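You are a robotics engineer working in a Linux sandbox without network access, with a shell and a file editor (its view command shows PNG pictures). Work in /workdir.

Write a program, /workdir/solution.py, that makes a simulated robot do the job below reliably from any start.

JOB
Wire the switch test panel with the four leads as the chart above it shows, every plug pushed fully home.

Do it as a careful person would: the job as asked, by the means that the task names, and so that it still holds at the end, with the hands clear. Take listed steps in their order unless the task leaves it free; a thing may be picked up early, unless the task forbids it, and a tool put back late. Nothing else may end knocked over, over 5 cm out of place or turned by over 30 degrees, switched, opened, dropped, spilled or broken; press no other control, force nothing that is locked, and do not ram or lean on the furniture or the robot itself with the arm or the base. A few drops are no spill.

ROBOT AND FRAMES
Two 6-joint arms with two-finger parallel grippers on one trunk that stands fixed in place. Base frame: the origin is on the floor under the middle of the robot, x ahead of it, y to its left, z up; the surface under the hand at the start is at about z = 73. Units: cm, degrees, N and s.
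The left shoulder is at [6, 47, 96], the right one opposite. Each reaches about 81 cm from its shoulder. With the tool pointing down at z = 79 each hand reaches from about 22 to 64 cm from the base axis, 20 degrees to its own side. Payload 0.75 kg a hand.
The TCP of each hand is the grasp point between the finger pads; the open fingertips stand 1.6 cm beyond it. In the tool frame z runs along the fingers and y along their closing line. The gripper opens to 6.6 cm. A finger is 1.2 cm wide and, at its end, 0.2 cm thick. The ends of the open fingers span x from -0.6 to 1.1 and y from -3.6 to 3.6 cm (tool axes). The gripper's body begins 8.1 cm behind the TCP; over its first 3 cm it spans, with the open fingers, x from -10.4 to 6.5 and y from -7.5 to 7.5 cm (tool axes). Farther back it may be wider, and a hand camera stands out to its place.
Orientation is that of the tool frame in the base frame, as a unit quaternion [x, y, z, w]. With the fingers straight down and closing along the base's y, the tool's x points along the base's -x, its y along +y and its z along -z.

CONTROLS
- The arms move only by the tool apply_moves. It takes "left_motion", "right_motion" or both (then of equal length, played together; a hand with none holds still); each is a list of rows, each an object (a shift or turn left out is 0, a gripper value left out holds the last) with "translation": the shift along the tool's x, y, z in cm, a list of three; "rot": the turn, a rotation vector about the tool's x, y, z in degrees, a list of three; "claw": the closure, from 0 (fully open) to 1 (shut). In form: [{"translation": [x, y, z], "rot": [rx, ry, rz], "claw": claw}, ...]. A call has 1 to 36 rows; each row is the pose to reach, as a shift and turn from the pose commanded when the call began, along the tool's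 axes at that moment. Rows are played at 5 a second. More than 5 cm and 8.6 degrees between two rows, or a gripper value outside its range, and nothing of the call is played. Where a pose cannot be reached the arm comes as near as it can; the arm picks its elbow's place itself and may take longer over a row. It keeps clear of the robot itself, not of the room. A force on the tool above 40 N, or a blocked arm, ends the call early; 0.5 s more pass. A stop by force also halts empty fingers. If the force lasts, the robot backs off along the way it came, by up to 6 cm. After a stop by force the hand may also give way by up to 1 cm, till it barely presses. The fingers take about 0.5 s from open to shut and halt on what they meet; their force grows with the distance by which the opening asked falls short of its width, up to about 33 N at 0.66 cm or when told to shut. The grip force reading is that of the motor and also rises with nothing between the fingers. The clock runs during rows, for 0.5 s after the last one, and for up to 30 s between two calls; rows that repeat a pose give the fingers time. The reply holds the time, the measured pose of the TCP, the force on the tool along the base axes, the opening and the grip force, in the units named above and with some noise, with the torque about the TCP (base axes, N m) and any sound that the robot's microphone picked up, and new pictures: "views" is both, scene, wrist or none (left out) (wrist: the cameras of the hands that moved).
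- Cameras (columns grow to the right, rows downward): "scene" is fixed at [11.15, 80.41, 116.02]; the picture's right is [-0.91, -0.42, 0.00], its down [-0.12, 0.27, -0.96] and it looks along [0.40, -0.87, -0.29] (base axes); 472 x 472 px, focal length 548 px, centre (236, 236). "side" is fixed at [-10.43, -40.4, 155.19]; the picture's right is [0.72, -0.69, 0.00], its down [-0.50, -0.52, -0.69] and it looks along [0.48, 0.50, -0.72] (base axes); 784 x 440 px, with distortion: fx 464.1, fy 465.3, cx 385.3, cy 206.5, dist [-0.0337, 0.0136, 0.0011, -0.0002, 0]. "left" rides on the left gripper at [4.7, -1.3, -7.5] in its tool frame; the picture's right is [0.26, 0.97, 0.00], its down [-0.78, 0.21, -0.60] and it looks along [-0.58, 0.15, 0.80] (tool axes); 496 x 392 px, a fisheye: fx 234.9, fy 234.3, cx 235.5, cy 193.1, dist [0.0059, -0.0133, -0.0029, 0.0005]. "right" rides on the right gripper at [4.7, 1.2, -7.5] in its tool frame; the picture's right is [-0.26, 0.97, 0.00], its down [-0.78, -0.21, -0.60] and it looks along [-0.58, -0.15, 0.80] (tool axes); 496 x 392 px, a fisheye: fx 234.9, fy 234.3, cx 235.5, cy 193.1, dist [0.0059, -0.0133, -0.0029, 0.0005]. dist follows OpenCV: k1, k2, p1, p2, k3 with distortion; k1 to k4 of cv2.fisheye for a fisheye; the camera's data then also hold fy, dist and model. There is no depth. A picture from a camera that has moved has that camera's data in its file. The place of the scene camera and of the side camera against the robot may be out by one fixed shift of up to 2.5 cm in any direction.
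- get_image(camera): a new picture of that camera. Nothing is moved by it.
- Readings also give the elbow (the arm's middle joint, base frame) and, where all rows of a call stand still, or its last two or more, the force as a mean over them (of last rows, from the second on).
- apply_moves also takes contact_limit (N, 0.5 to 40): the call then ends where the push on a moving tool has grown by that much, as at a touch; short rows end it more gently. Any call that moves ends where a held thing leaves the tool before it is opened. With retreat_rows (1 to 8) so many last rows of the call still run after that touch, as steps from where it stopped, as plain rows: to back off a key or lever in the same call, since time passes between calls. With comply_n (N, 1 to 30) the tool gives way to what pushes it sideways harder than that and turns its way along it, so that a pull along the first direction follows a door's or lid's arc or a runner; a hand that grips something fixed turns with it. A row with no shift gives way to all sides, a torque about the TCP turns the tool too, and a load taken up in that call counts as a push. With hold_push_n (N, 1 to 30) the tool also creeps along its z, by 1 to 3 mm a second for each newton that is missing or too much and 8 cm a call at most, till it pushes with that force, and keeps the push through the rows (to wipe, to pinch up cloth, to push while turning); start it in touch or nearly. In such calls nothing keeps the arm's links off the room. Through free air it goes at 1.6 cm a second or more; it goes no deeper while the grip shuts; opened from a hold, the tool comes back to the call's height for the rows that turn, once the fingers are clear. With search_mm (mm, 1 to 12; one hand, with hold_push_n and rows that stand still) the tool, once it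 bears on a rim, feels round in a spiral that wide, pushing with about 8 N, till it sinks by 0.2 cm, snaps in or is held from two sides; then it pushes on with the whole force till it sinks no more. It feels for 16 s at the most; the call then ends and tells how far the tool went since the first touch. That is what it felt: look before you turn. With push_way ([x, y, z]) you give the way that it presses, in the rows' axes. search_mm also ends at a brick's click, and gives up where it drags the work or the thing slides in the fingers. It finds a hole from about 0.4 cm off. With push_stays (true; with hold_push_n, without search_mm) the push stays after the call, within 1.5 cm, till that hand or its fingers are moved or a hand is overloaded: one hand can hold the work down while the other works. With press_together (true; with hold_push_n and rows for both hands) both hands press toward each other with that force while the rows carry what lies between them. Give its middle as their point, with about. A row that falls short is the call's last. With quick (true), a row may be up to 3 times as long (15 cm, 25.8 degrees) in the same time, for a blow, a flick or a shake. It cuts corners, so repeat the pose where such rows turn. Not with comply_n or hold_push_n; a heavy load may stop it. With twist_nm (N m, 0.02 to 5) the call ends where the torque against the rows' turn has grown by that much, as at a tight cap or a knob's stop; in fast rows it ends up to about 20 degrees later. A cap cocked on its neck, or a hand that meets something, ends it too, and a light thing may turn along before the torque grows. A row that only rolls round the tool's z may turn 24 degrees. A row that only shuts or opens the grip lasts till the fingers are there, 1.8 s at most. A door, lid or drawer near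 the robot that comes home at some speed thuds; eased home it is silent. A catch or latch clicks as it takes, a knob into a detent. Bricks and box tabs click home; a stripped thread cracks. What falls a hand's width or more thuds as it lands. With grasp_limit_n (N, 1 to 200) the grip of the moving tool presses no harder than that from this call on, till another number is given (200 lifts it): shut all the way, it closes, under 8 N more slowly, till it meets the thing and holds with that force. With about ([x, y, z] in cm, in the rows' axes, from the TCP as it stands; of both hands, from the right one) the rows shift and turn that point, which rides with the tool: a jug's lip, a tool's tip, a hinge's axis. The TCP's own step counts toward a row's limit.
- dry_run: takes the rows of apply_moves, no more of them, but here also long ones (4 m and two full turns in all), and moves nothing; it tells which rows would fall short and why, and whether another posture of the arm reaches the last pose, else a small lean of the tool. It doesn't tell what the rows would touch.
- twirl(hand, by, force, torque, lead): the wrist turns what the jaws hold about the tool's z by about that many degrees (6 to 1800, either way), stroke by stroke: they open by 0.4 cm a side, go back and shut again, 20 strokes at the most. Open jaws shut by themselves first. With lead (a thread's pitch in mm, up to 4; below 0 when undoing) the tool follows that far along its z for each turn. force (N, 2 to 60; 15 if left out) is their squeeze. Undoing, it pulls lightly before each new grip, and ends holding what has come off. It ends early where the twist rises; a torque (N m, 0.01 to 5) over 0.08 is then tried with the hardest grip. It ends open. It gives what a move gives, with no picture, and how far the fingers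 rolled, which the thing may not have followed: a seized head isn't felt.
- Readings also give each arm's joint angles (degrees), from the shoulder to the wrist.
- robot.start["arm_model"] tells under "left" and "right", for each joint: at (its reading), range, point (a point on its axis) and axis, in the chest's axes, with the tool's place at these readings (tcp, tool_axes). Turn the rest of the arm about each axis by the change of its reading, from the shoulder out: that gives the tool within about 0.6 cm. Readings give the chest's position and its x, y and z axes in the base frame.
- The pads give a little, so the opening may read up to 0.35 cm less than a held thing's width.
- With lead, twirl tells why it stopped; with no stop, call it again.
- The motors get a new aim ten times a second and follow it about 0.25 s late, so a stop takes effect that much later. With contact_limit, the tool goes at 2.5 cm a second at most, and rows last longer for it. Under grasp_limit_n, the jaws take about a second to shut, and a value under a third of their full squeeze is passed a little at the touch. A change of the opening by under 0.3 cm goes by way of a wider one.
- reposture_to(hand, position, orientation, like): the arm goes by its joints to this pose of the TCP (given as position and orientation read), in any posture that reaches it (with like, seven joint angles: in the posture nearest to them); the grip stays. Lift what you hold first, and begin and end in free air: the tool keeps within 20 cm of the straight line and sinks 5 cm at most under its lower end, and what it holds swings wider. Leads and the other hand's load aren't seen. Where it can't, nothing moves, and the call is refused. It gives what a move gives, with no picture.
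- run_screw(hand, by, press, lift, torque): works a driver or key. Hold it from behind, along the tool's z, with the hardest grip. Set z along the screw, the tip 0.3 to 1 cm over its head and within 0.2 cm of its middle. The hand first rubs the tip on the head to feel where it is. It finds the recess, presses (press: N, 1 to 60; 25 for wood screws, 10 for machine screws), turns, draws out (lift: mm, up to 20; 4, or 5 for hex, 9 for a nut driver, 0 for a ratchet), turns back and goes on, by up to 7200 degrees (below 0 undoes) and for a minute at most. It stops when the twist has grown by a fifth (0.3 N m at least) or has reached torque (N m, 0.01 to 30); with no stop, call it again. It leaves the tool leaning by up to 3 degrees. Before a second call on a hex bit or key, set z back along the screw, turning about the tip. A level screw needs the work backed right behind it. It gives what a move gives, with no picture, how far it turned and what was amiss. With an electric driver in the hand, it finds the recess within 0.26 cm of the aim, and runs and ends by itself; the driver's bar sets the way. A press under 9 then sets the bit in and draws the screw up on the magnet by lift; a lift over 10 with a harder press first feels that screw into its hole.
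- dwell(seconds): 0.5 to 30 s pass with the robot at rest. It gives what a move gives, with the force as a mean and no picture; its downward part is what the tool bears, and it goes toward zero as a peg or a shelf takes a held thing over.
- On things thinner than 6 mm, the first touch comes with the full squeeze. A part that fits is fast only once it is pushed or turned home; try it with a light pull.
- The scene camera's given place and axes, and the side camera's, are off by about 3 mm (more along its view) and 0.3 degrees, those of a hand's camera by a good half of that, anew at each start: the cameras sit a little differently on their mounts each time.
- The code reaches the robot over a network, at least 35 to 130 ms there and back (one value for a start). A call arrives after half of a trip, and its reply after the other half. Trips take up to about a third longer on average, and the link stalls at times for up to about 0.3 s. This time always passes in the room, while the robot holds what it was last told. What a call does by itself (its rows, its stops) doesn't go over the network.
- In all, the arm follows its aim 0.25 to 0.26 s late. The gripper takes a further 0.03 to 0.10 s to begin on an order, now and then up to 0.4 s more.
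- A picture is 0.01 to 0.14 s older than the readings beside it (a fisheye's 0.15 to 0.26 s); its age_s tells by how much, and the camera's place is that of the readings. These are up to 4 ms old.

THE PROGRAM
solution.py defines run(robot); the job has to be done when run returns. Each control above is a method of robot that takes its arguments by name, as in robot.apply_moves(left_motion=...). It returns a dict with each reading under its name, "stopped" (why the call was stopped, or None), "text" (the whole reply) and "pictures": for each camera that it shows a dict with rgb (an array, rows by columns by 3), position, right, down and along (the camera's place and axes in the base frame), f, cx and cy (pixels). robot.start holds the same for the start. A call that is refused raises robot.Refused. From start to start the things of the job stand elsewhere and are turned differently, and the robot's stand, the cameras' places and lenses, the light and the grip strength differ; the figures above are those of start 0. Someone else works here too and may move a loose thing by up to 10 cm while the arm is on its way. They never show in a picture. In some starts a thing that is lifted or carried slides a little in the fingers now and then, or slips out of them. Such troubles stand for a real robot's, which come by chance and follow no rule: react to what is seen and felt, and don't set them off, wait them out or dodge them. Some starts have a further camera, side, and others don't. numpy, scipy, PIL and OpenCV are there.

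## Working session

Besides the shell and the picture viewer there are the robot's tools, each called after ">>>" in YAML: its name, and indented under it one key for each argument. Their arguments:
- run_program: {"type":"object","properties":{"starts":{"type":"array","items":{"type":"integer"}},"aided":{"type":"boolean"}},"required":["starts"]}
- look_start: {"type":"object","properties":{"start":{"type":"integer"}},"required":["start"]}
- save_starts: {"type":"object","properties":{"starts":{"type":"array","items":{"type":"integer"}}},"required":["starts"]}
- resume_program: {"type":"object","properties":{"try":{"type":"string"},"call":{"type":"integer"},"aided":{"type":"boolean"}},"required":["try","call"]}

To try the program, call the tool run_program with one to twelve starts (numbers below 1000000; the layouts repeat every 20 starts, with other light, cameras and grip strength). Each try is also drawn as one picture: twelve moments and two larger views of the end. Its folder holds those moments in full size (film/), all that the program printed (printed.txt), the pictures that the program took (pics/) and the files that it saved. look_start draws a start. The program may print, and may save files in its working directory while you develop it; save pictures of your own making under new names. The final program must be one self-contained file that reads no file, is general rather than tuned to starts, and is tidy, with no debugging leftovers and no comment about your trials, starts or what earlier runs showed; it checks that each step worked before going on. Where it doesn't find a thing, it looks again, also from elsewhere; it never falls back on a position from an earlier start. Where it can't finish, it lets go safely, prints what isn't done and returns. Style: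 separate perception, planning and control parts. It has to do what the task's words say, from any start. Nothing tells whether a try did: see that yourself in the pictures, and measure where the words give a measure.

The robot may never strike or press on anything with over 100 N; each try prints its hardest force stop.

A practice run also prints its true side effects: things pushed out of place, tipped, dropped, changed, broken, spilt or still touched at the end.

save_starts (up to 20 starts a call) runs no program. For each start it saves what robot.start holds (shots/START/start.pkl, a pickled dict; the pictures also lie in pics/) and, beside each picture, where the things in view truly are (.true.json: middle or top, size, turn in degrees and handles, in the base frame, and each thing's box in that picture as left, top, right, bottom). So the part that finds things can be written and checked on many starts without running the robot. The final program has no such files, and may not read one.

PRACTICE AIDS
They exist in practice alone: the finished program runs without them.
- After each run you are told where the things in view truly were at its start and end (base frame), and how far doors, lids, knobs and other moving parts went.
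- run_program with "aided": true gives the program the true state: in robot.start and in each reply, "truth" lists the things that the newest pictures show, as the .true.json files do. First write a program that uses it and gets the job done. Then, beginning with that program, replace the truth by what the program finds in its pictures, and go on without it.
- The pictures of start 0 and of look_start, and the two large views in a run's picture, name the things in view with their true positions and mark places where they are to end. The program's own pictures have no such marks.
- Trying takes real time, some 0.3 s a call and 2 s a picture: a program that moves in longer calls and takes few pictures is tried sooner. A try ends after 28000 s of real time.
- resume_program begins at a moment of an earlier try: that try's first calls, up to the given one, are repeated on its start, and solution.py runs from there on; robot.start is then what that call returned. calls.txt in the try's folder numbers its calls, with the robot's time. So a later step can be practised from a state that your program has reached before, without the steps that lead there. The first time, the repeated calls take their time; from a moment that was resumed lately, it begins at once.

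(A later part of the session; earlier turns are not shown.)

```bash
cd /workdir && cat src/50_job.py src/42_handling.py
```

```text
# ======================================================================================
# The job
# ======================================================================================

# Places of the left hand, mirrored for the right one, as (x, y, z, yaw, tilt).
FIRST_LOOKS = [(30.0, 16.0, 97.0, 0.0, 28.0), (28.0, 8.0, 99.0, 0.0, 24.0), (28.0, 24.0, 97.0, -15.0, 28.0),
               (32.0, 14.0, 101.0, 15.0, 20.0)]  # base frame
ASIDE = (27.0, 36.0, 99.0, 0.0, 10.0)  # base frame
POSTS = [(-24.0, 9.0, 20.0, 0.0, 18.0), (-20.0, 27.0, 22.0, 0.0, 24.0)]  # panel frame
MORE_POSTS = [(-19.0, 3.0, 15.0, -15.0, 25.0), (-17.0, 19.0, 16.0, 0.0, 8.0), (-25.0, 17.0, 18.0, 0.0, -10.0),
              (-18.0, 33.0, 18.0, 0.0, 10.0)]  # panel frame
MOST_ROUNDS, MOST_IDLE_ROUNDS = 50, 3


def place_for(side, place):
    x, y, z, yaw, tilt = place
    way = 1.0 if side == "left" else -1.0
    return Pose([x, way * y, z], tool_axes(way * yaw, tilt))


class Job:
    def __init__(self, robot):
        self.scene, self.history, self.pushed_again = Scene(), [], []
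        self.hands = {side: Hand(robot, side, self.scene) for side in SIDES}
        left, right = self.hands.values()
        left.partner, right.partner = right, left

    def find_panel(self):
        """Let each hand look until it sees the panel, and start the calibration from that."""
        fixes = {}
        for side, hand in self.hands.items():
            for place in FIRST_LOOKS:
                path = hand.kinematics.line(hand.q, place_for(side, place))
                if path is None or not hand.follow(path, opening=FULL_OPENING, views="wrist"):
                    continue
                view = hand.picture()
                hand.mount, _ = fit_mount([hand.first_view, view], hand.mount, FULL_OPENING)
                mask_own_hand(view, hand.mount, FULL_OPENING)
                if fix := search_panel(view):
                    fixes[side] = fix
                    break
            else:
                raise Setback(f"the {side} hand's camera can't find the panel")
        calibration = Calibration({side: hand.kinematics for side, hand in self.hands.items()},
                                  {side: hand.mount for side, hand in self.hands.items()},
                                  self.hands["left"].view.reported @ fixes["left"].pose.inverse())
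        for side, hand in self.hands.items():
            hand.calibration = calibration
            calibration.update(side, hand.q, fixes[side])
        self.scene.views = [hand.look() for hand in self.hands.values()]

    def visit(self, hand, tool, look=True):
        """Send an empty hand to a pose; if there is no way, it draws back and tries once more."""
        for _ in range(2):
            try:
                view = hand.travel(tool, opening=FULL_OPENING, look=look)
                self.scene.views += [view] * look
                return
            except Setback:
                withdraw(hand)

    def step_aside(self, hand):
        tool = hand.model().base @ place_for(hand.side, ASIDE)
        if np.linalg.norm(hand.pose().p - tool.p) > 4.0:
            self.visit(hand, tool, look=False)

    def look_from(self, posts):
        """Each hand in turn visits those of the posts that it can reach."""
        for hand in sorted(self.hands.values(), key=lambda hand: hand.pose().p[2]):
            for post in posts:
                tool = place_for(hand.side, post)
                if hand.router(FULL_OPENING).can_stand(tool):
                    self.visit(hand, tool)
            self.step_aside(hand)

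    def read_scene(self):
        """Work out from the pictures which sockets are filled and where the other plugs lie.  True if all add up."""
        scene = self.scene
        scene.wiring = scene.wiring or read_chart(scene.views)
        if scene.wiring is None:
            return False
        sure, scene.proud = True, {}
        for colour in COLOURS:
            for socket in scene.served.intersection(scene.wiring[colour]):
                seen, gap = seated_plug(scene.views, colour, socket) or (None, 0.0)
                sure &= seen is not None and not 0.3 < seen < 0.8
                if seen is not None:
                    (scene.filled.add if seen > 0.55 else scene.filled.discard)(socket)
                if socket not in scene.filled:
                    scene.snapped.discard(socket)
                elif gap > 0.45 or socket not in scene.snapped and (gap > 0.25 or socket not in self.pushed_again):
                    scene.proud[socket], sure = max(gap, 0.0), False
            count = len(scene.free_sockets(colour))
            scene.loose[colour] = locate_plugs(scene.views, colour, count, scene.loose[colour])
            sure &= sum(plug.score > 0.6 for plug in scene.loose[colour]) == count
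        return sure

    def survey(self, thorough):
        """Bring the scene up to date, looking from more places if something is in doubt."""
        self.look_from(POSTS)
        if thorough or not self.read_scene():
            self.look_from(MORE_POSTS)
            self.read_scene()
        if self.scene.wiring is None:
            raise Setback("the chart can't be read")

    def planner(self):
        return Planner({side: hand.model() for side, hand in self.hands.items()}, self.scene, self.history)

    def make(self, move):
        hand = self.hands[move.grip.side]
        self.history.append(move)
        try:
            take(hand, move)
            if move.socket is None:
                lay_down(hand, move.spot)
            else:
                plug_in(hand, move.socket)
            move.worked = True
        except Setback as setback:
            print(f"Trying again: {setback}.")
            put_back(hand, flat(move.plug.pose))
        self.scene.loose[move.colour] = []

    def seat(self, socket):
        """Push a plug that may not be home, with the arm that reaches it best."""
        scene = self.scene
        colour = next(colour for colour in COLOURS if socket in scene.wiring[colour])
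        self.pushed_again.append(socket)
        scene.filled.discard(socket)
        planner = self.planner()
        options = [(entry, hand) for side, hand in self.hands.items()
                   for entry in planner.entries_with(side, PRESSING_HOLD.inverse(), socket)]
        if options:
            entry, hand = min(options, key=lambda option: option[0][0])
            try:
                push_again(hand, colour, socket, scene.proud[socket], entry)
            except Setback as setback:
                print(f"Trying again: {setback}.")
                let_go(hand)
                withdraw(hand)
        scene.filled.add(socket)

    def do(self):
        self.find_panel()
        scene, idle = self.scene, 0
        for _ in range(MOST_ROUNDS):
            self.survey(thorough=idle > 0)
            proud = [socket for socket in scene.proud if self.pushed_again.count(socket) < 2]
            if proud:
                self.seat(proud[0])
            elif len(scene.filled) == len(SOCKETS):
                return
            elif move := self.planner().next_move():
                idle = 0
                self.make(move)
            elif (idle := idle + 1) >= MOST_IDLE_ROUNDS:
                raise Setback("no way was found to the remaining plugs")
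            scene.views = []
        raise Setback("too many tries were needed")

    def unfinished(self):
        scene = self.scene
        if not scene.wiring:
            return ["no lead is plugged in"]
        return ([f"{len(scene.free_sockets(colour))} {colour} plug(s) not plugged in" for colour in COLOURS if scene.free_sockets(colour)]
                + [f"the plug in socket {socket + 1} from the left may not be fully home" for socket in scene.proud])


def run(robot):
    job = Job(robot)
    try:
        job.do()
    except Setback as setback:
        print(f"Stopped: {setback}.")
    print("Not done: " + "; ".join(job.unfinished()) if job.unfinished() else "All four leads are plugged in as the chart shows.")
# ======================================================================================
# Control: taking, laying down and plugging in
# ======================================================================================

JOINT_STIFFNESS = np.array([130.0, 125.0, 220.0, 60.0, 120.0, 20.0])  # N m per radian
MOST_PUSH, MOST_PUSH_OUTSIDE, MOST_SIDE_PUSH, MOST_READ_FORCE = 19.0, 7.5, 6.0, 33.0
# Where the pin is tried against the socket's middle, one place after the other: (up, left).
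PROBES = [(0.0, 0.0), (0.0, 0.0), (-0.22, 0.0), (0.22, 0.0), (0.0, 0.22), (0.0, -0.22), (-0.45, 0.0), (0.45, 0.0)]
PRESSING_HOLD = grip_pose(*PUSHING_GRIPS[0][:2]).inverse()


def follow_plug(view, colour, plug):
    """The plug's place from a new, nearer picture."""
    seen = fit_plug(view, view.maps[colour], plug.pose, plug.covariance + drift(0.07, 1.0))
    if fit_score(view, view.maps[colour], seen.pose) < 0.35:
        raise Setback(f"the {colour} plug is no longer where it was")
    return seen


def confirm_plug(views, colour, plug):
    """The plug's place from the survey and the last picture, unless that shows it to have been moved."""
    view, image = views[-1], views[-1].maps[colour]
    plug = follow_plug(view, colour, joint_sighting(views, colour, plug.pose))
    fresh = plug_at(view, image, plug.middle)
    if fresh.score < fit_score(view, image, plug.pose) + 0.12:
        return plug
    if abs(wrap(fresh.yaw - plug.yaw)) > 15.0 or np.linalg.norm(fresh.middle - plug.middle) > 1.3:
        raise Setback(f"the {colour} plug has been moved")
    return fresh


def take(hand, move):
    """Pick a plug off the mat and lift it."""
    scene, grip, colour, plug = hand.scene, move.grip, move.colour, move.plug
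    hand.plug = plug
    view = hand.travel(grip.on(plug).shifted(grip.rise), grip.hover, grip.opening)
    if view_weight(view, plug.pose) > 0.0 or not grip.by_cable:
        plug = confirm_plug(scene.views + [view], colour, plug)
    for shift, tolerance in ((0.3 * grip.rise, 0.15 * grip.opening - 0.1), (0.2 * UP, 0.3)):
        view = hand.slide(grip.on(plug).shifted(shift))
        plug = plug if grip.by_cable else follow_plug(view, colour, plug)
        hand.settle(grip.on(plug).shifted(shift if shift[2] > 1.0 else 0.0), tolerance)
    hand.grip(0.0)
    if not grip.by_cable and not GRIPPED[0] < hand.opening < GRIPPED[1] + 0.5 * grip.fouled:
        raise Setback(f"the fingers closed to {hand.opening:.1f} cm on the {colour} plug")
    tool = hand.pose()
    hold = grip.tool.inverse() if grip.by_cable else squared(tool.inverse() @ resting(plug.pose))
    tether = next((end.out(CABLE_ROOT) for end in scene.ends(colour, without=move.plug) if not grip.by_cable), None)
    hand.load = Load(colour, hold, hold, tether, scene.anchor(colour), grip.by_cable)
    hand.slide(tool.shifted((0.4 if grip.by_cable else 0.7) * grip.rise))


def squared(hold):
    """A plug's pose in the tool frame once the pads have closed on its flanks."""
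    along = unit(hold.R[:, 0] * [1.0, 0.0, 1.0])
    left = np.array([0.0, np.sign(hold.R[1, 1]), 0.0])
    axes = np.column_stack([along, left, np.cross(along, left)])
    return Pose(hold.out(PLUG_MIDDLE) * [1.0, 0.0, 1.0] - axes @ PLUG_MIDDLE, axes)


def let_go(hand, opening=RELEASING):
    hand.grip(opening)
    hand.load = None


def touching_mat(tool, hold):
    """The tool raised or lowered until the lowest corner of the plug or of the fingers is just off the mat."""
    corners = np.vstack([FINGER[0], hold.out(PLUG_BODY), hold.out(PLUG_PIN)])
    return tool.shifted((0.1 - tool.out(corners)[:, 2].min()) * UP)


def lay_down(hand, spot):
    tool, router = spot @ hand.load.taken.inverse(), hand.router(RELEASING, laden=False)
    ways = [router.model.line(q, tool.shifted((3.5 if hand.load.by_cable else 5.0) * UP)) for q in router.postures(tool, 2.0)]
    hand.carry(sorted((way[-1] for way in ways if way), key=lambda q: np.abs(q - hand.q).sum()))
    hand.slide(touching_mat(tool, hand.load.hold), look=False)
    let_go(hand)
    hand.slide(hand.pose().shifted(6.0 * UP), look=False)


def line_up(hand, home):
    """Creep the held plug along the axis of the pose `home` until a picture shows its pin right before the hole."""
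    creep, fresh = Creep(hand), False
    for steps in range(14):
        tip = hand.held().out(PIN_TIP)
        gap, miss = -tip[0], np.linalg.norm((tip - home.p)[1:])
        if fresh and 0.1 < gap < 0.65 and miss < 0.08 + 0.01 * steps:
            break
        goal = max(gap - 0.35, min(gap - 0.05, 0.45), 0.3)
        tool = home.shifted([-PIN_LENGTH - goal, 0.0, 0.0]) @ hand.load.hold.inverse()
        fresh = goal < 0.65
        hand.check(creep.step(hand.posture_for(tool, hand.load.hold.out(PIN_TIP)), **({"views": "wrist"} if fresh else {})))
        if fresh:
            hand.look()
    return creep


def push(hand, home, creep):
    """Push the held plug along the axis of the pose `home`, in short steps.  True if it was heard to snap in.

    The joints are led by their friction and by the force that they are to give.  That grows while the plug
    lags; inside the hole it also keeps the hand on its line, for the plug would jam if it swung in the fingers.
    """
    model, hold = hand.model(), hand.load.hold

    def tip():
        return (model.tool(hand.q) @ hold).out(PIN_TIP)

    start, first = model.tool(hand.q), tip()
    ahead = hand.posture_for(start.shifted([0.3, 0.0, 0.0]), np.zeros(3)) - hand.q
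    lag = creep.lead(ahead) + ahead * (np.abs(ahead) <= creep.LEAST)
    force, steer, line, snapped, stuck = np.zeros(3), np.zeros(3), first, False, 0
    for _ in range(50):
        depth = tip()[0]
        inside, stride = depth > 0.5, 0.25 if 0.3 < depth < 0.9 else 0.15
        q = model.nearest(start.shifted(np.r_[depth + stride, home.p[1:]] - first + steer), hand.q)
        if q is None or depth > PIN_LENGTH + 1.0 or stuck > (6 if inside else 0):
            break
        give = np.degrees(np.degrees(force @ model.slopes(hand.q, tip()) / 100.0) / JOINT_STIFFNESS)
        whole = hand.send([hand.kinematics.tool(q + lag + give)])
        if snapped:
            break
        snapped = "snap" in hand.reply["text"] and tip()[0] > 0.5
        strained = np.linalg.norm(hand.reply[f"{hand.side}_wrist_force"]) > MOST_READ_FORCE
        if not whole or hand.opening < GRIPPED[0] or snapped and strained:
            break
        most = force[0] if strained else MOST_PUSH if inside else MOST_PUSH_OUTSIDE
        wanted = force[0] + np.clip((depth + stride - tip()[0]) / 0.08, -2.0, 2.0) * (1.0 if inside else 0.7)
        force[0], stuck = np.clip(wanted, 0.0, most), stuck + (wanted > most)
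        if inside:
            off = (line - tip())[1:]
            force[1:] += np.clip((off - np.clip(off, -0.04, 0.04)) / 0.07, -1.5, 1.5)
            force[1:] = np.clip(force[1:], -MOST_SIDE_PUSH, MOST_SIDE_PUSH)
        else:
            steer[1:] = np.clip(steer[1:] + 0.6 * (home.p - tip())[1:], -0.7, 0.7)
            line = tip()
    hand.relax()
    return snapped


def press_home(hand, colour, socket, roll, gap):
    """With the open hand near a plug that stands `gap` out of its socket: take hold of it and push."""
    tool = at_socket(socket, roll, -gap) @ PRESSING_HOLD.inverse()
    hand.slide(tool)
    hand.settle(tool, 0.12)
    hand.grip(0.0)
    hand.load = Load(colour, PRESSING_HOLD, PRESSING_HOLD)
    hand.check(True)
    return push(hand, hand.held(), Creep(hand))


def leave(hand, socket, roll, snapped):
    """Let go of a plug in its socket and draw the hand away."""
    away = entry_poses(socket, roll)[2] @ hand.load.hold.inverse()
    hand.scene.snapped |= {socket} if snapped else set()
    let_go(hand)
    hand.slide(away, look=False)
    hand.scene.filled.add(socket)


def plug_in(hand, socket):
    """Carry the held plug to a socket, push it home and leave it there."""
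    load = hand.load
    entries = socket_entries(hand.router(RELEASING, laden=False), load.hold, socket)
    entries.sort(key=lambda entry: entry[0] + np.abs(entry[2] - hand.q)[3:].sum() / 200.0)
    roll = entries[hand.carry([q for _, _, q in entries])][1]
    hand.scene.served.add(socket)
    for rise, aside in PROBES:
        slip = load.taken.step_to(load.hold)
        if np.linalg.norm(slip[:3]) > 0.9 or abs(slip[4]) > 14.0:
            raise Setback(f"the {load.colour} plug has slid in the fingers")
        home = at_socket(socket, roll, 0.0, rise, aside)
        hand.slide(home.shifted([-PIN_LENGTH - 1.3, 0.0, 0.0]) @ load.hold.inverse())
        if push(hand, home, line_up(hand, home)):
            return leave(hand, socket, roll, True)
        hand.check(True)
        hand.look()
        if (gap := -hand.held().p[0]) < 0.55:
            let_go(hand)
            return leave(hand, socket, roll, press_home(hand, load.colour, socket, roll, max(gap, 0.0)))
    raise Setback(f"the {load.colour} plug didn't go in")


def push_again(hand, colour, socket, gap, entry):
    """Go to a plug that may not be home, and push it."""
    _, roll, q = entry
    hand.plug = None
    hand.travel(entry_poses(socket, roll)[2] @ PRESSING_HOLD.inverse(), q, RELEASING)
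    leave(hand, socket, roll, press_home(hand, colour, socket, roll, gap))


def withdraw(hand):
    """Get a hand out from between the plugs, by the first straight way that is open."""
    back = -hand.pose().R[:, 2] * [1.0, 1.0, 0.0]
    for shift in (5.0 * UP + 3.0 * back, 5.0 * UP, [-4.0, 0.0, 4.0], [-4.0, 0.0, 0.5]):
        path = hand.router(laden=False).close_way(hand.q, hand.pose().shifted(shift))
        if path is not None:
            return hand.follow(path, pace=2.0)
    return False


def put_back(hand, spot):
    """After a setback: lay what the hand still holds on the spot, or else on the mat below, and withdraw."""
    if hand.load is not None and hand.opening > 0.15:
        with contextlib.suppress(Setback):
            hand.slide(hand.pose().shifted([min(-4.0 - hand.held().out(PIN_TIP)[0], 0.0), 0.0, 0.0]), look=False)
            lay_down(hand, spot)
            return
    if hand.load is not None and hand.opening > 0.15 and hand.held().out(PIN_TIP)[0] < 0.0:
        path = hand.router(laden=False).close_way(hand.q, touching_mat(hand.pose(), hand.load.hold))
        if path is not None:
            hand.follow(path, pace=2.0)
    let_go(hand, max(hand.opening, RELEASING))
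    if hand.pose().p[2] < 10.0:
        withdraw(hand)
```

```bash
cd /workdir && cat src/40_arm.py src/41_hand.py src/31_room.py
```

```text
# ======================================================================================
# Control: one soft arm
# ======================================================================================

FULL_OPENING = 6.6
MOST_ROWS = 36
END_TOLERANCE = np.repeat([4.0, 10.0], 3)


class Setback(Exception):
    """A step didn't work out; the job looks afresh and goes on."""


class Friction:
    """Each joint trails its command by a dead band; this learns the bands and leads the command by them."""

    # How the middle and the half width of each band grow with each cm that the wrist reaches out.
    BY_REACH = np.array([[0.0, 0.0], [-0.04, 0.019], [0.018, 0.0], [0.0, 0.0], [-0.012, 0.0], [0.0, 0.0]])

    def __init__(self, kinematics):
        self.kinematics = kinematics
        self.usual = np.array([[0.0, 0.14], [-0.48, 1.05], [0.05, 0.43], [0.0, 0.18], [-0.15, 0.2], [0.0, 0.15]])
        self.doubt = np.array([np.diag([0.15, 0.2 * half]) ** 2 for _, half in self.usual])

    def band(self, q):
        """The middle and the half width of each joint's band at a posture."""
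        reach = np.linalg.norm((self.kinematics.links(q)[1] - self.kinematics.shoulder)[:2])
        return (self.usual + self.BY_REACH * (reach - 45.0)).T

    def lead(self, q, lag, change):
        middle, half = self.band(q)
        wanted = np.clip(lag + 25.0 * change, middle - half, middle + half)
        return np.where(np.abs(change) > 0.004, wanted, lag)

    def learn(self, q, lag, way, distance):
        """Take in the lags after a free move; `way` is +1 or -1 for the joints that were sliding at its end."""
        middle, half = self.band(q)
        for joint, (usual, doubt) in enumerate(zip(self.usual, self.doubt)):
            doubt += np.diag([0.005, 0.0005]) ** 2 * (1.0 + distance) ** 2
            if way[joint]:
                effect = np.array([1.0, way[joint]])
                gain = doubt @ effect / (effect @ doubt @ effect + (0.15 if joint < 3 else 0.25) ** 2)
                usual += gain * (lag[joint] - middle[joint] - way[joint] * half[joint])
                usual[1] = max(usual[1], 0.05)
                doubt -= np.outer(gain, effect @ doubt)


class Arm:
    """Sends rows to one arm and keeps track of its readings and of the pose last commanded."""

    def __init__(self, robot, side):
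        self.robot, self.side = robot, side
        self.kinematics = Kinematics(robot.start["arm_model"][side], np.array(robot.start["chest position"]))
        self.friction = Friction(self.kinematics)
        self.take(robot.start)
        self.command = self.tool

    def take(self, reply):
        side = self.side
        self.reply = reply
        self.tool = Pose(reply[f"{side}_position"], Rotation.from_quat(reply[f"{side}_orientation"]).as_matrix())
        joints = np.array(reply[f"{side}_joint angles"])[USED_JOINTS]
        exact = self.kinematics.nearest(self.tool, joints)
        self.q = exact if exact is not None and np.abs(exact - joints).max() < 1.5 else joints
        self.opening = reply[f"{side}_width"]

    def send(self, poses, opening=None, **options):
        """Play commanded poses as one call.  True if all of them were played."""
        rows = []
        for pose in in_short_steps(self.command, poses):
            step = self.command.step_to(pose)
            rows.append({"translation": step[:3].tolist(), "rot": step[3:].tolist()})
            if opening is not None:
                rows[-1]["claw"] = float(np.clip(1.0 - opening / FULL_OPENING, 0.0, 1.0))
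        try:
            self.take(self.robot.apply_moves(**{f"{self.side}_motion": rows}, **options))
        except self.robot.Refused as refusal:
            raise Setback(f"the {self.side} arm refused a move: {refusal}") from refusal
        astray = "out of reach" in self.reply["text"] and np.linalg.norm(self.tool.step_to(poses[-1]) / END_TOLERANCE) > 1.0
        whole = not self.reply["stopped"] and not astray
        self.command = poses[-1] if whole else self.tool
        return whole

    def lag(self):
        commanded = self.kinematics.nearest(self.command, self.q)
        return np.zeros(6) if commanded is None else np.clip(commanded - self.q, -4.0, 4.0)

    def follow(self, path, pace=3.0, opening=None, **options):
        """Go through a list of postures at up to `pace` cm a row.  True if nothing stopped the arm."""
        start, before, lag = self.q, self.q, self.lag()
        slid, poses, last_q = np.zeros(6), [self.command], self.q
        for index, q in enumerate(path):
            change, before = q - before, q
            slid = np.where(slid * change < 0.0, 0.0, slid) + change
            lag = self.friction.lead(q, lag, change)
            pose = self.kinematics.tool(q + lag)
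            step = poses[-1].step_to(pose)
            if (index == len(path) - 1 or np.linalg.norm(step[:3]) > pace - 1.0 or np.linalg.norm(step[3:]) > 4.0
                    or np.abs(q - last_q).max() > 8.0):
                poses += in_short_steps(poses[-1], [pose], pace)
                last_q = q
        poses = poses[1:] + [poses[-1]] * 2
        for first in range(0, len(poses), MOST_ROWS):
            final = first + MOST_ROWS >= len(poses)
            if not self.send(poses[first:first + MOST_ROWS], opening, **(options if final else {})):
                return False
        moved = (np.abs(slid) > 0.3) & (np.abs(self.q - path[-1]) < 0.7 * np.abs(slid))
        self.friction.learn(self.q, self.lag(), np.sign(slid) * moved, np.linalg.norm((self.q - start)[:3]))
        return True

    def grip(self, opening, **options):
        return self.send([self.command] * 3, opening, **options)

    def relax(self):
        """Command the joints to where they are, so that they push on nothing."""
        self.send([self.kinematics.tool(self.q + self.friction.band(self.q)[0])] * 2)


def in_short_steps(start, poses, pace=4.5):
    """The poses, with more between them where they are too far apart for one row."""
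    rows = []
    for last, pose in zip([start] + poses, poses):
        step = last.step_to(pose)
        pieces = int(max(np.linalg.norm(step[:3]) / pace, np.linalg.norm(step[3:]) / 8.0)) + 1
        rows += [last.nudged(step * k / pieces) for k in range(1, pieces + 1)]
    return rows


class Creep:
    """Fine steps of an arm: each joint is led by the lag with which it last slid that way."""

    LEAST = np.array([0.04, 0.05, 0.06, 0.1, 0.1, 0.2])

    def __init__(self, arm):
        self.arm = arm
        middle, half = arm.friction.band(arm.q)
        lag = arm.lag()
        self.edges = np.array([np.minimum(middle - 0.9 * half, lag), np.maximum(middle + 0.9 * half, lag)])

    def lead(self, change):
        """The lags that make the joints slide by `change`; those that are to stay keep theirs."""
        return np.where(np.abs(change) > self.LEAST, self.edges[(change > 0.0).astype(int), np.arange(6)], self.arm.lag() - change)

    def step(self, q, **options):
        arm, change = self.arm, q - self.arm.q
        whole = arm.send([arm.kinematics.tool(q + self.lead(change))], **options)
        ends = (change > 0.0).astype(int), np.arange(6)
        self.edges[ends] += 0.6 * (np.abs(change) > self.LEAST) * np.clip(arm.lag() - self.edges[ends], -0.6, 0.6)
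        return whole


GRIPPED = (0.95, 1.42)


@dataclass
class Load:
    """A plug in the hand: its pose in the tool frame as it was taken and as it was last seen.

    `tether` is where its cable comes from, and `anchor` is the same if that end can't give way.
    """
    colour: str
    taken: Pose
    hold: Pose
    tether: np.ndarray = None
    anchor: np.ndarray = None
    by_cable: bool = False


class Hand(Arm):
    """An arm with its camera.  Its poses are true ones in the panel frame, kept right by what it sees."""

    def __init__(self, robot, side, scene):
        super().__init__(robot, side)
        self.scene, self.calibration, self.partner = scene, None, None
        self.first_view = View(robot.start["pictures"][side])
        self.mount = self.tool.inverse() @ self.first_view.reported
        self.residual, self.mat, self.view, self.fix = Pose(), None, None, None
        self.plug, self.load = None, None

    def model(self):
        model = self.calibration.model(self.side)
        model.tip = model.tip @ self.residual @ self.mount.inverse()
        return model

    def pose(self):
        return self.model().tool(self.q)

    def held(self):
        return self.pose() @ self.load.hold

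    def balls(self):
        return arm_balls(self.model(), self.q, hand_balls(self.opening))

    def picture(self):
        if self.side not in self.reply["pictures"]:
            self.send([self.command] * 2, views="wrist")
        self.view = View(self.reply["pictures"][self.side])
        mask_own_hand(self.view, self.mount, self.opening)
        return self.view

    def look(self):
        """Take the picture, place it against the panel, and bring the calibration and the load up to date."""
        view, calibration = self.picture(), self.calibration
        view.pose, covariance = calibration.predict(self.side, self.q)
        mask_balls(view, self.partner.balls() + [0.0, 0.0, 0.0, 0.8])
        if self.load is not None:
            mask_plug(view, view.pose @ self.mount.inverse() @ self.load.hold)
        self.fix = fit_camera(view, view.pose, 4.0 * covariance + spread(0.3, 0.7), self.scene.filled)
        self.residual = Pose()
        if self.fix.good():
            calibration.update(self.side, self.q, self.fix)
            expected = calibration.model(self.side).tool(self.q)
            slack = spread(0.06, 0.15)
            step = slack @ np.linalg.solve(slack + self.fix.covariance, expected.step_to(self.fix.pose))
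            self.residual = Pose().nudged(step)
        tool = self.pose()
        view.pose = tool @ self.mount
        mat = mat_colour(view)
        self.mat = self.mat if mat is None else mat
        view.maps = colour_maps(view, self.mat)
        if self.load is not None and not self.load.by_cable:
            self.load.hold = tool.inverse() @ held_plug(view, self.mount, self.opening, self.load.colour, tool @ self.load.taken).pose
        return view

    def router(self, opening=None, laden=True):
        others = np.vstack([self.scene.balls(self.plug), self.partner.balls() + [0.0, 0.0, 0.0, 1.5]])
        load = (self.load.hold, self.load.anchor) if laden and self.load is not None else ()
        return Router(self.model(), others, opening or self.opening, *load)

    def check(self, whole):
        """Raise a setback unless the last call ran to its end with the load still in the fingers."""
        if self.load is not None and not self.load.by_cable and self.opening < GRIPPED[0]:
            raise Setback(f"the {self.load.colour} plug slipped out of the fingers")
        if not whole:
            raise Setback(f"the {self.side} arm didn't get there ({self.reply['stopped'] or 'out of reach'})")

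    def go(self, path, look, **options):
        if path is None:
            raise Setback(f"the {self.side} arm has no safe way")
        self.check(self.follow(path, **({"views": "wrist"} if look else {}), **options))
        return self.look() if look else None

    def travel(self, tool, like=None, opening=None, look=True):
        """Go to a pose through free air, in the posture nearest to `like` if that is given."""
        router = self.router(max(opening or 0.0, self.opening))
        goals = router.postures(tool, 2.0)
        if like is not None:
            goals = sorted(goals, key=lambda q: np.abs(q - like).sum())[:1]
        return self.go(router.far_way(self.q, goals), look, opening=opening, pace=3.5)

    def carry(self, goals):
        """Take the load to the first of some postures that it can be taken to; returns which one that was."""
        router, tether = self.router(), self.load.tether
        for index, goal in enumerate(goals):
            if path := router.far_way(self.q, [goal]) if tether is None else router.lofty_way(self.q, goal, tether):
                self.go(path, look=True, pace=2.5)
                return index
        raise Setback(f"the {self.side} arm has no safe way for the {self.load.colour} plug")

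    def slide(self, tool, look=True):
        """Go straight to a pose near the work."""
        return self.go(self.router(laden=False).close_way(self.q, tool, margin=-0.2), look, pace=2.0)

    def posture_for(self, tool, point):
        """The posture that brings a point of the tool frame to where `tool` has it; a slight turn is let be."""
        model = self.model()
        now = model.tool(self.q)
        twist = now.step_to(tool)[3:]
        turned = now.nudged(np.r_[0.0, 0.0, 0.0, twist * ramp(np.linalg.norm(twist), 0.8, 3.0)])
        q = model.nearest(turned.shifted(tool.out(point) - turned.out(point)), self.q)
        if q is None:
            raise Setback(f"the {self.side} arm can't reach that far")
        return q

    def settle(self, tool, tolerance):
        """Creep until the fingertips are within `tolerance` of where the pose has them, a few steps at most."""
        creep, tips = Creep(self), np.array([0.3, 0.0, 1.2])
        for _ in range(4):
            if np.linalg.norm(self.pose().out(tips) - tool.out(tips)) < tolerance:
                break
            self.check(creep.step(self.posture_for(tool, tips)))


# ======================================================================================
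# Planning: keeping clear of things
# ======================================================================================

# Boxes in the panel frame: the panel, two switches, the lamp, chart and wall, and the next workplace.
FIXTURES = np.array([[(0.0, -30.0, 0.0), (10.0, 30.0, 16.9)],
                     [(-2.2, 6.2, 9.0), (0.0, 13.8, 16.3)], [(-2.2, -13.8, 9.0), (0.0, -6.2, 16.3)],
                     [(-2.6, -27.2, 10.3), (0.0, -22.8, 14.8)], [(8.0, -99.0, 0.0), (99.0, 99.0, 99.0)],
                     [(-99.0, 47.0, 0.0), (99.0, 99.0, 5.0)], [(-8.0, 45.0, 0.0), (99.0, 99.0, 30.0)]])
# The robot's own deck, in the base frame.
DECK = np.array([[(-99.0, -99.0, 0.0), (17.5, 99.0, 83.5)]])
PLUG_BALLS = np.array([(1.0, 0.0, 0.0, 0.35), (-0.5, 0.0, 0.0, 0.75), (-1.25, 0.0, 0.0, 0.75), (-2.0, 0.0, 0.0, 0.75),
                       (-2.7, 0.0, 0.0, 0.75), (-3.7, 0.0, 0.0, 0.5)])
CABLE_SPAN, CARRYING_HEIGHT = 25.0, 20.0


def hand_balls(opening):
    """Balls (x, y, z, radius) in the tool frame that cover the hand."""
    finger = np.array([(-0.1, 0.15, 1.4, 0.25), (0.65, 0.15, 1.4, 0.25), (0.25, 0.2, 0.5, 0.7), (0.25, 0.6, -1.0, 1.2),
                       (0.25, 1.2, -2.8, 1.6), (-0.6, 1.8, -4.7, 1.7), (1.1, 1.8, -4.7, 1.7)]) + [0.0, opening / 2.0, 0.0, 0.0]
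    half = np.vstack([finger, [(0.0, 3.0, -8.7, 2.1), (0.0, 6.0, -8.7, 2.1), (5.0, 1.3, -8.2, 1.7),
                               (-9.4, 1.3, -11.3, 1.8), (-7.2, 1.3, -12.4, 1.8)]])
    body = [(0.0, 0.0, -8.7, 2.1), (-0.8, 0.0, -12.0, 3.6), (-0.5, 0.0, -16.0, 4.0), (0.0, 0.0, -20.0, 4.0)]
    return np.vstack([half, half * [1.0, -1.0, 1.0, 1.0], body])


def placed_balls(pose, balls):
    return np.column_stack([pose.out(balls[:, :3]), balls[:, 3]])


def arm_balls(model, q, balls):
    """The balls that ride with the tool, and some along the forearm, at a posture."""
    elbow, wrist, tool = model.links(q)
    forearm = wrist + np.linspace(0.2, 1.0, 5)[:, None] * (elbow - wrist)
    return np.vstack([placed_balls(tool, balls), np.column_stack([forearm, np.full(len(forearm), 4.0)])])


def box_distance(points, boxes):
    beyond = np.maximum(boxes[:, 0] - points[..., None, :], points[..., None, :] - boxes[:, 1])
    return (np.linalg.norm(np.maximum(beyond, 0.0), axis=-1) + np.minimum(beyond.max(axis=-1), 0.0)).min(axis=-1)


class Router:
    """Finds ways for one arm that keep clear of the fixtures and of the balls `others`.

    With a plug in the hand (`hold`: its pose in the tool frame) they also keep it upright and, if its
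    lead is tied to `anchor`, within the cable's span of that.
    """

    def __init__(self, model, others, opening, hold=None, anchor=None):
        self.model, self.others, self.hold, self.anchor = model, others, hold, anchor
        self.balls = hand_balls(opening)
        if hold is not None:
            self.balls = np.vstack([self.balls, placed_balls(hold, PLUG_BALLS)])

    def clearance(self, path):
        """For each posture, the room to the nearest thing and to the bench."""
        balls = np.array([arm_balls(self.model, q, self.balls) for q in path])
        points = balls[..., :3]
        room = np.minimum(box_distance(points, FIXTURES), box_distance(self.model.base.into(points), DECK))
        apart = np.linalg.norm(points[..., None, :] - self.others[:, :3], axis=-1) - self.others[:, 3]
        room = np.minimum(room, apart.min(axis=-1, initial=np.inf))
        return (room - balls[..., 3]).min(axis=1), (points[..., 2] - balls[..., 3]).min(axis=1)

    def postures(self, tool, slack=JOINT_MARGIN):
        return [q for q in self.model.postures(tool) if self.model.slack(q) > slack]

    def can_stand(self, tool):
        """The postures for a tool pose that leave room all round."""
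        return [q for q in self.postures(tool, JOINT_MARGIN + 3.0) if self.clearance([q])[0][0] > 0.7]

    def close_way(self, q, tool, margin=0.25):
        """The straight way to a pose near the work, or None."""
        path = self.model.line(q, tool)
        if path is None:
            return None
        room = self.clearance([q] + path)[0]
        return path if room[1:].min() > min(margin, room[0] - 0.1) else None

    def _safe(self, path):
        room, height = self.clearance(path)
        if room.min() < min(2.0, room[0] - 0.2, room[-1] - 0.2) or height.min() < min(4.0, height[0] - 0.2, height[-1] - 0.2):
            return False
        if self.hold is None:
            return True
        plugs = [self.model.tool(q) @ self.hold for q in path]
        if min(plug.R[2, 2] for plug in plugs) < min(0.6, plugs[0].R[2, 2] - 0.1, plugs[-1].R[2, 2] - 0.1):
            return False
        spans = [0.0 if self.anchor is None else np.linalg.norm(plug.out(CABLE_ROOT) - self.anchor) for plug in plugs]
        return max(spans) < max(CABLE_SPAN, spans[0] + 0.5)

    def _leg(self, a, b):
        line = self.model.line(a, self.model.tool(b))
        smooth = line is not None and np.abs(line[-1] - b).max() < 1.0 and np.abs(np.diff([a] + line, axis=0)).max() < 9.0
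        if smooth and self._safe([a] + line):
            return line
        swing = self.model.swing(a, b)
        return swing if swing is not None and min(map(self.model.slack, swing)) > 0.5 and self._safe([a] + swing) else None

    def _clearings(self, q):
        """Postures above and behind q, where the hand has more room."""
        tool = self.model.tool(q)
        lines = (self.model.line(q, tool.shifted(shift)) for shift in ([0, 0, 4], [-4, 0, 3], [-8, 0, 8], [-14, 0, 14]))
        return [line[-1] for line in lines if line is not None]

    def _length(self, chain):
        return sum(np.linalg.norm((b - a) * [1.0, 1.0, 1.0, 0.3, 0.3, 0.3]) + 3.0 for a, b in zip(chain, chain[1:]))

    def far_way(self, q, goals):
        """The shortest safe way from q to one of the postures `goals`, or None."""
        if len(goals) == 1 and (direct := self._leg(q, goals[0])) is not None:
            return direct
        firsts = [[q]] + [[q, via] for via in self._clearings(q)]
        lasts = [last for goal in goals for last in [[goal]] + [[via, goal] for via in self._clearings(goal)]]
        legs = {}
        for chain in sorted((first + last for first in firsts for last in lasts), key=self._length):
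            path = []
            for a, b in zip(chain, chain[1:]):
                key = (id(a), id(b))
                if key not in legs:
                    legs[key] = self._leg(a, b)
                if legs[key] is None:
                    break
                path += legs[key]
            else:
                return path
        return None

    def _aloft(self, q, height, tether):
        """The posture with the held plug raised from q to `height`, or as far as a cable from `tether` lets it."""
        tool = self.model.tool(q)
        root = (tool @ self.hold).out(CABLE_ROOT)
        back = min(-6.0 - (tool @ self.hold).out(PIN_TIP)[0], 0.0)
        span = np.linalg.norm((root + [back, 0.0, 0.0] - tether)[:2])
        rise = min(height, tether[2] + np.sqrt(max((CABLE_SPAN - 1.0) ** 2 - span ** 2, 0.0))) - root[2]
        line = self.model.line(q, tool.shifted([back, 0.0, rise])) if rise > 2.0 else [q]
        return line and line[-1]

    def lofty_way(self, q, goal, tether):
        """A way for the held plug that lifts its cable over what lies between: up, across and down."""
        travel = np.linalg.norm((self.model.tool(goal).p - self.model.tool(q).p)[:2])
        for share in (1.0, 0.75, 0.5):
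            vias = [self._aloft(end, share * min(6.0 + 0.7 * travel, CARRYING_HEIGHT), tether) for end in (q, goal)]
            if all(via is not None for via in vias):
                legs = [self._leg(a, b) for a, b in zip([q] + vias, vias + [goal])]
                if all(legs):
                    return sum(legs, [])
        return self.far_way(q, [goal])
```

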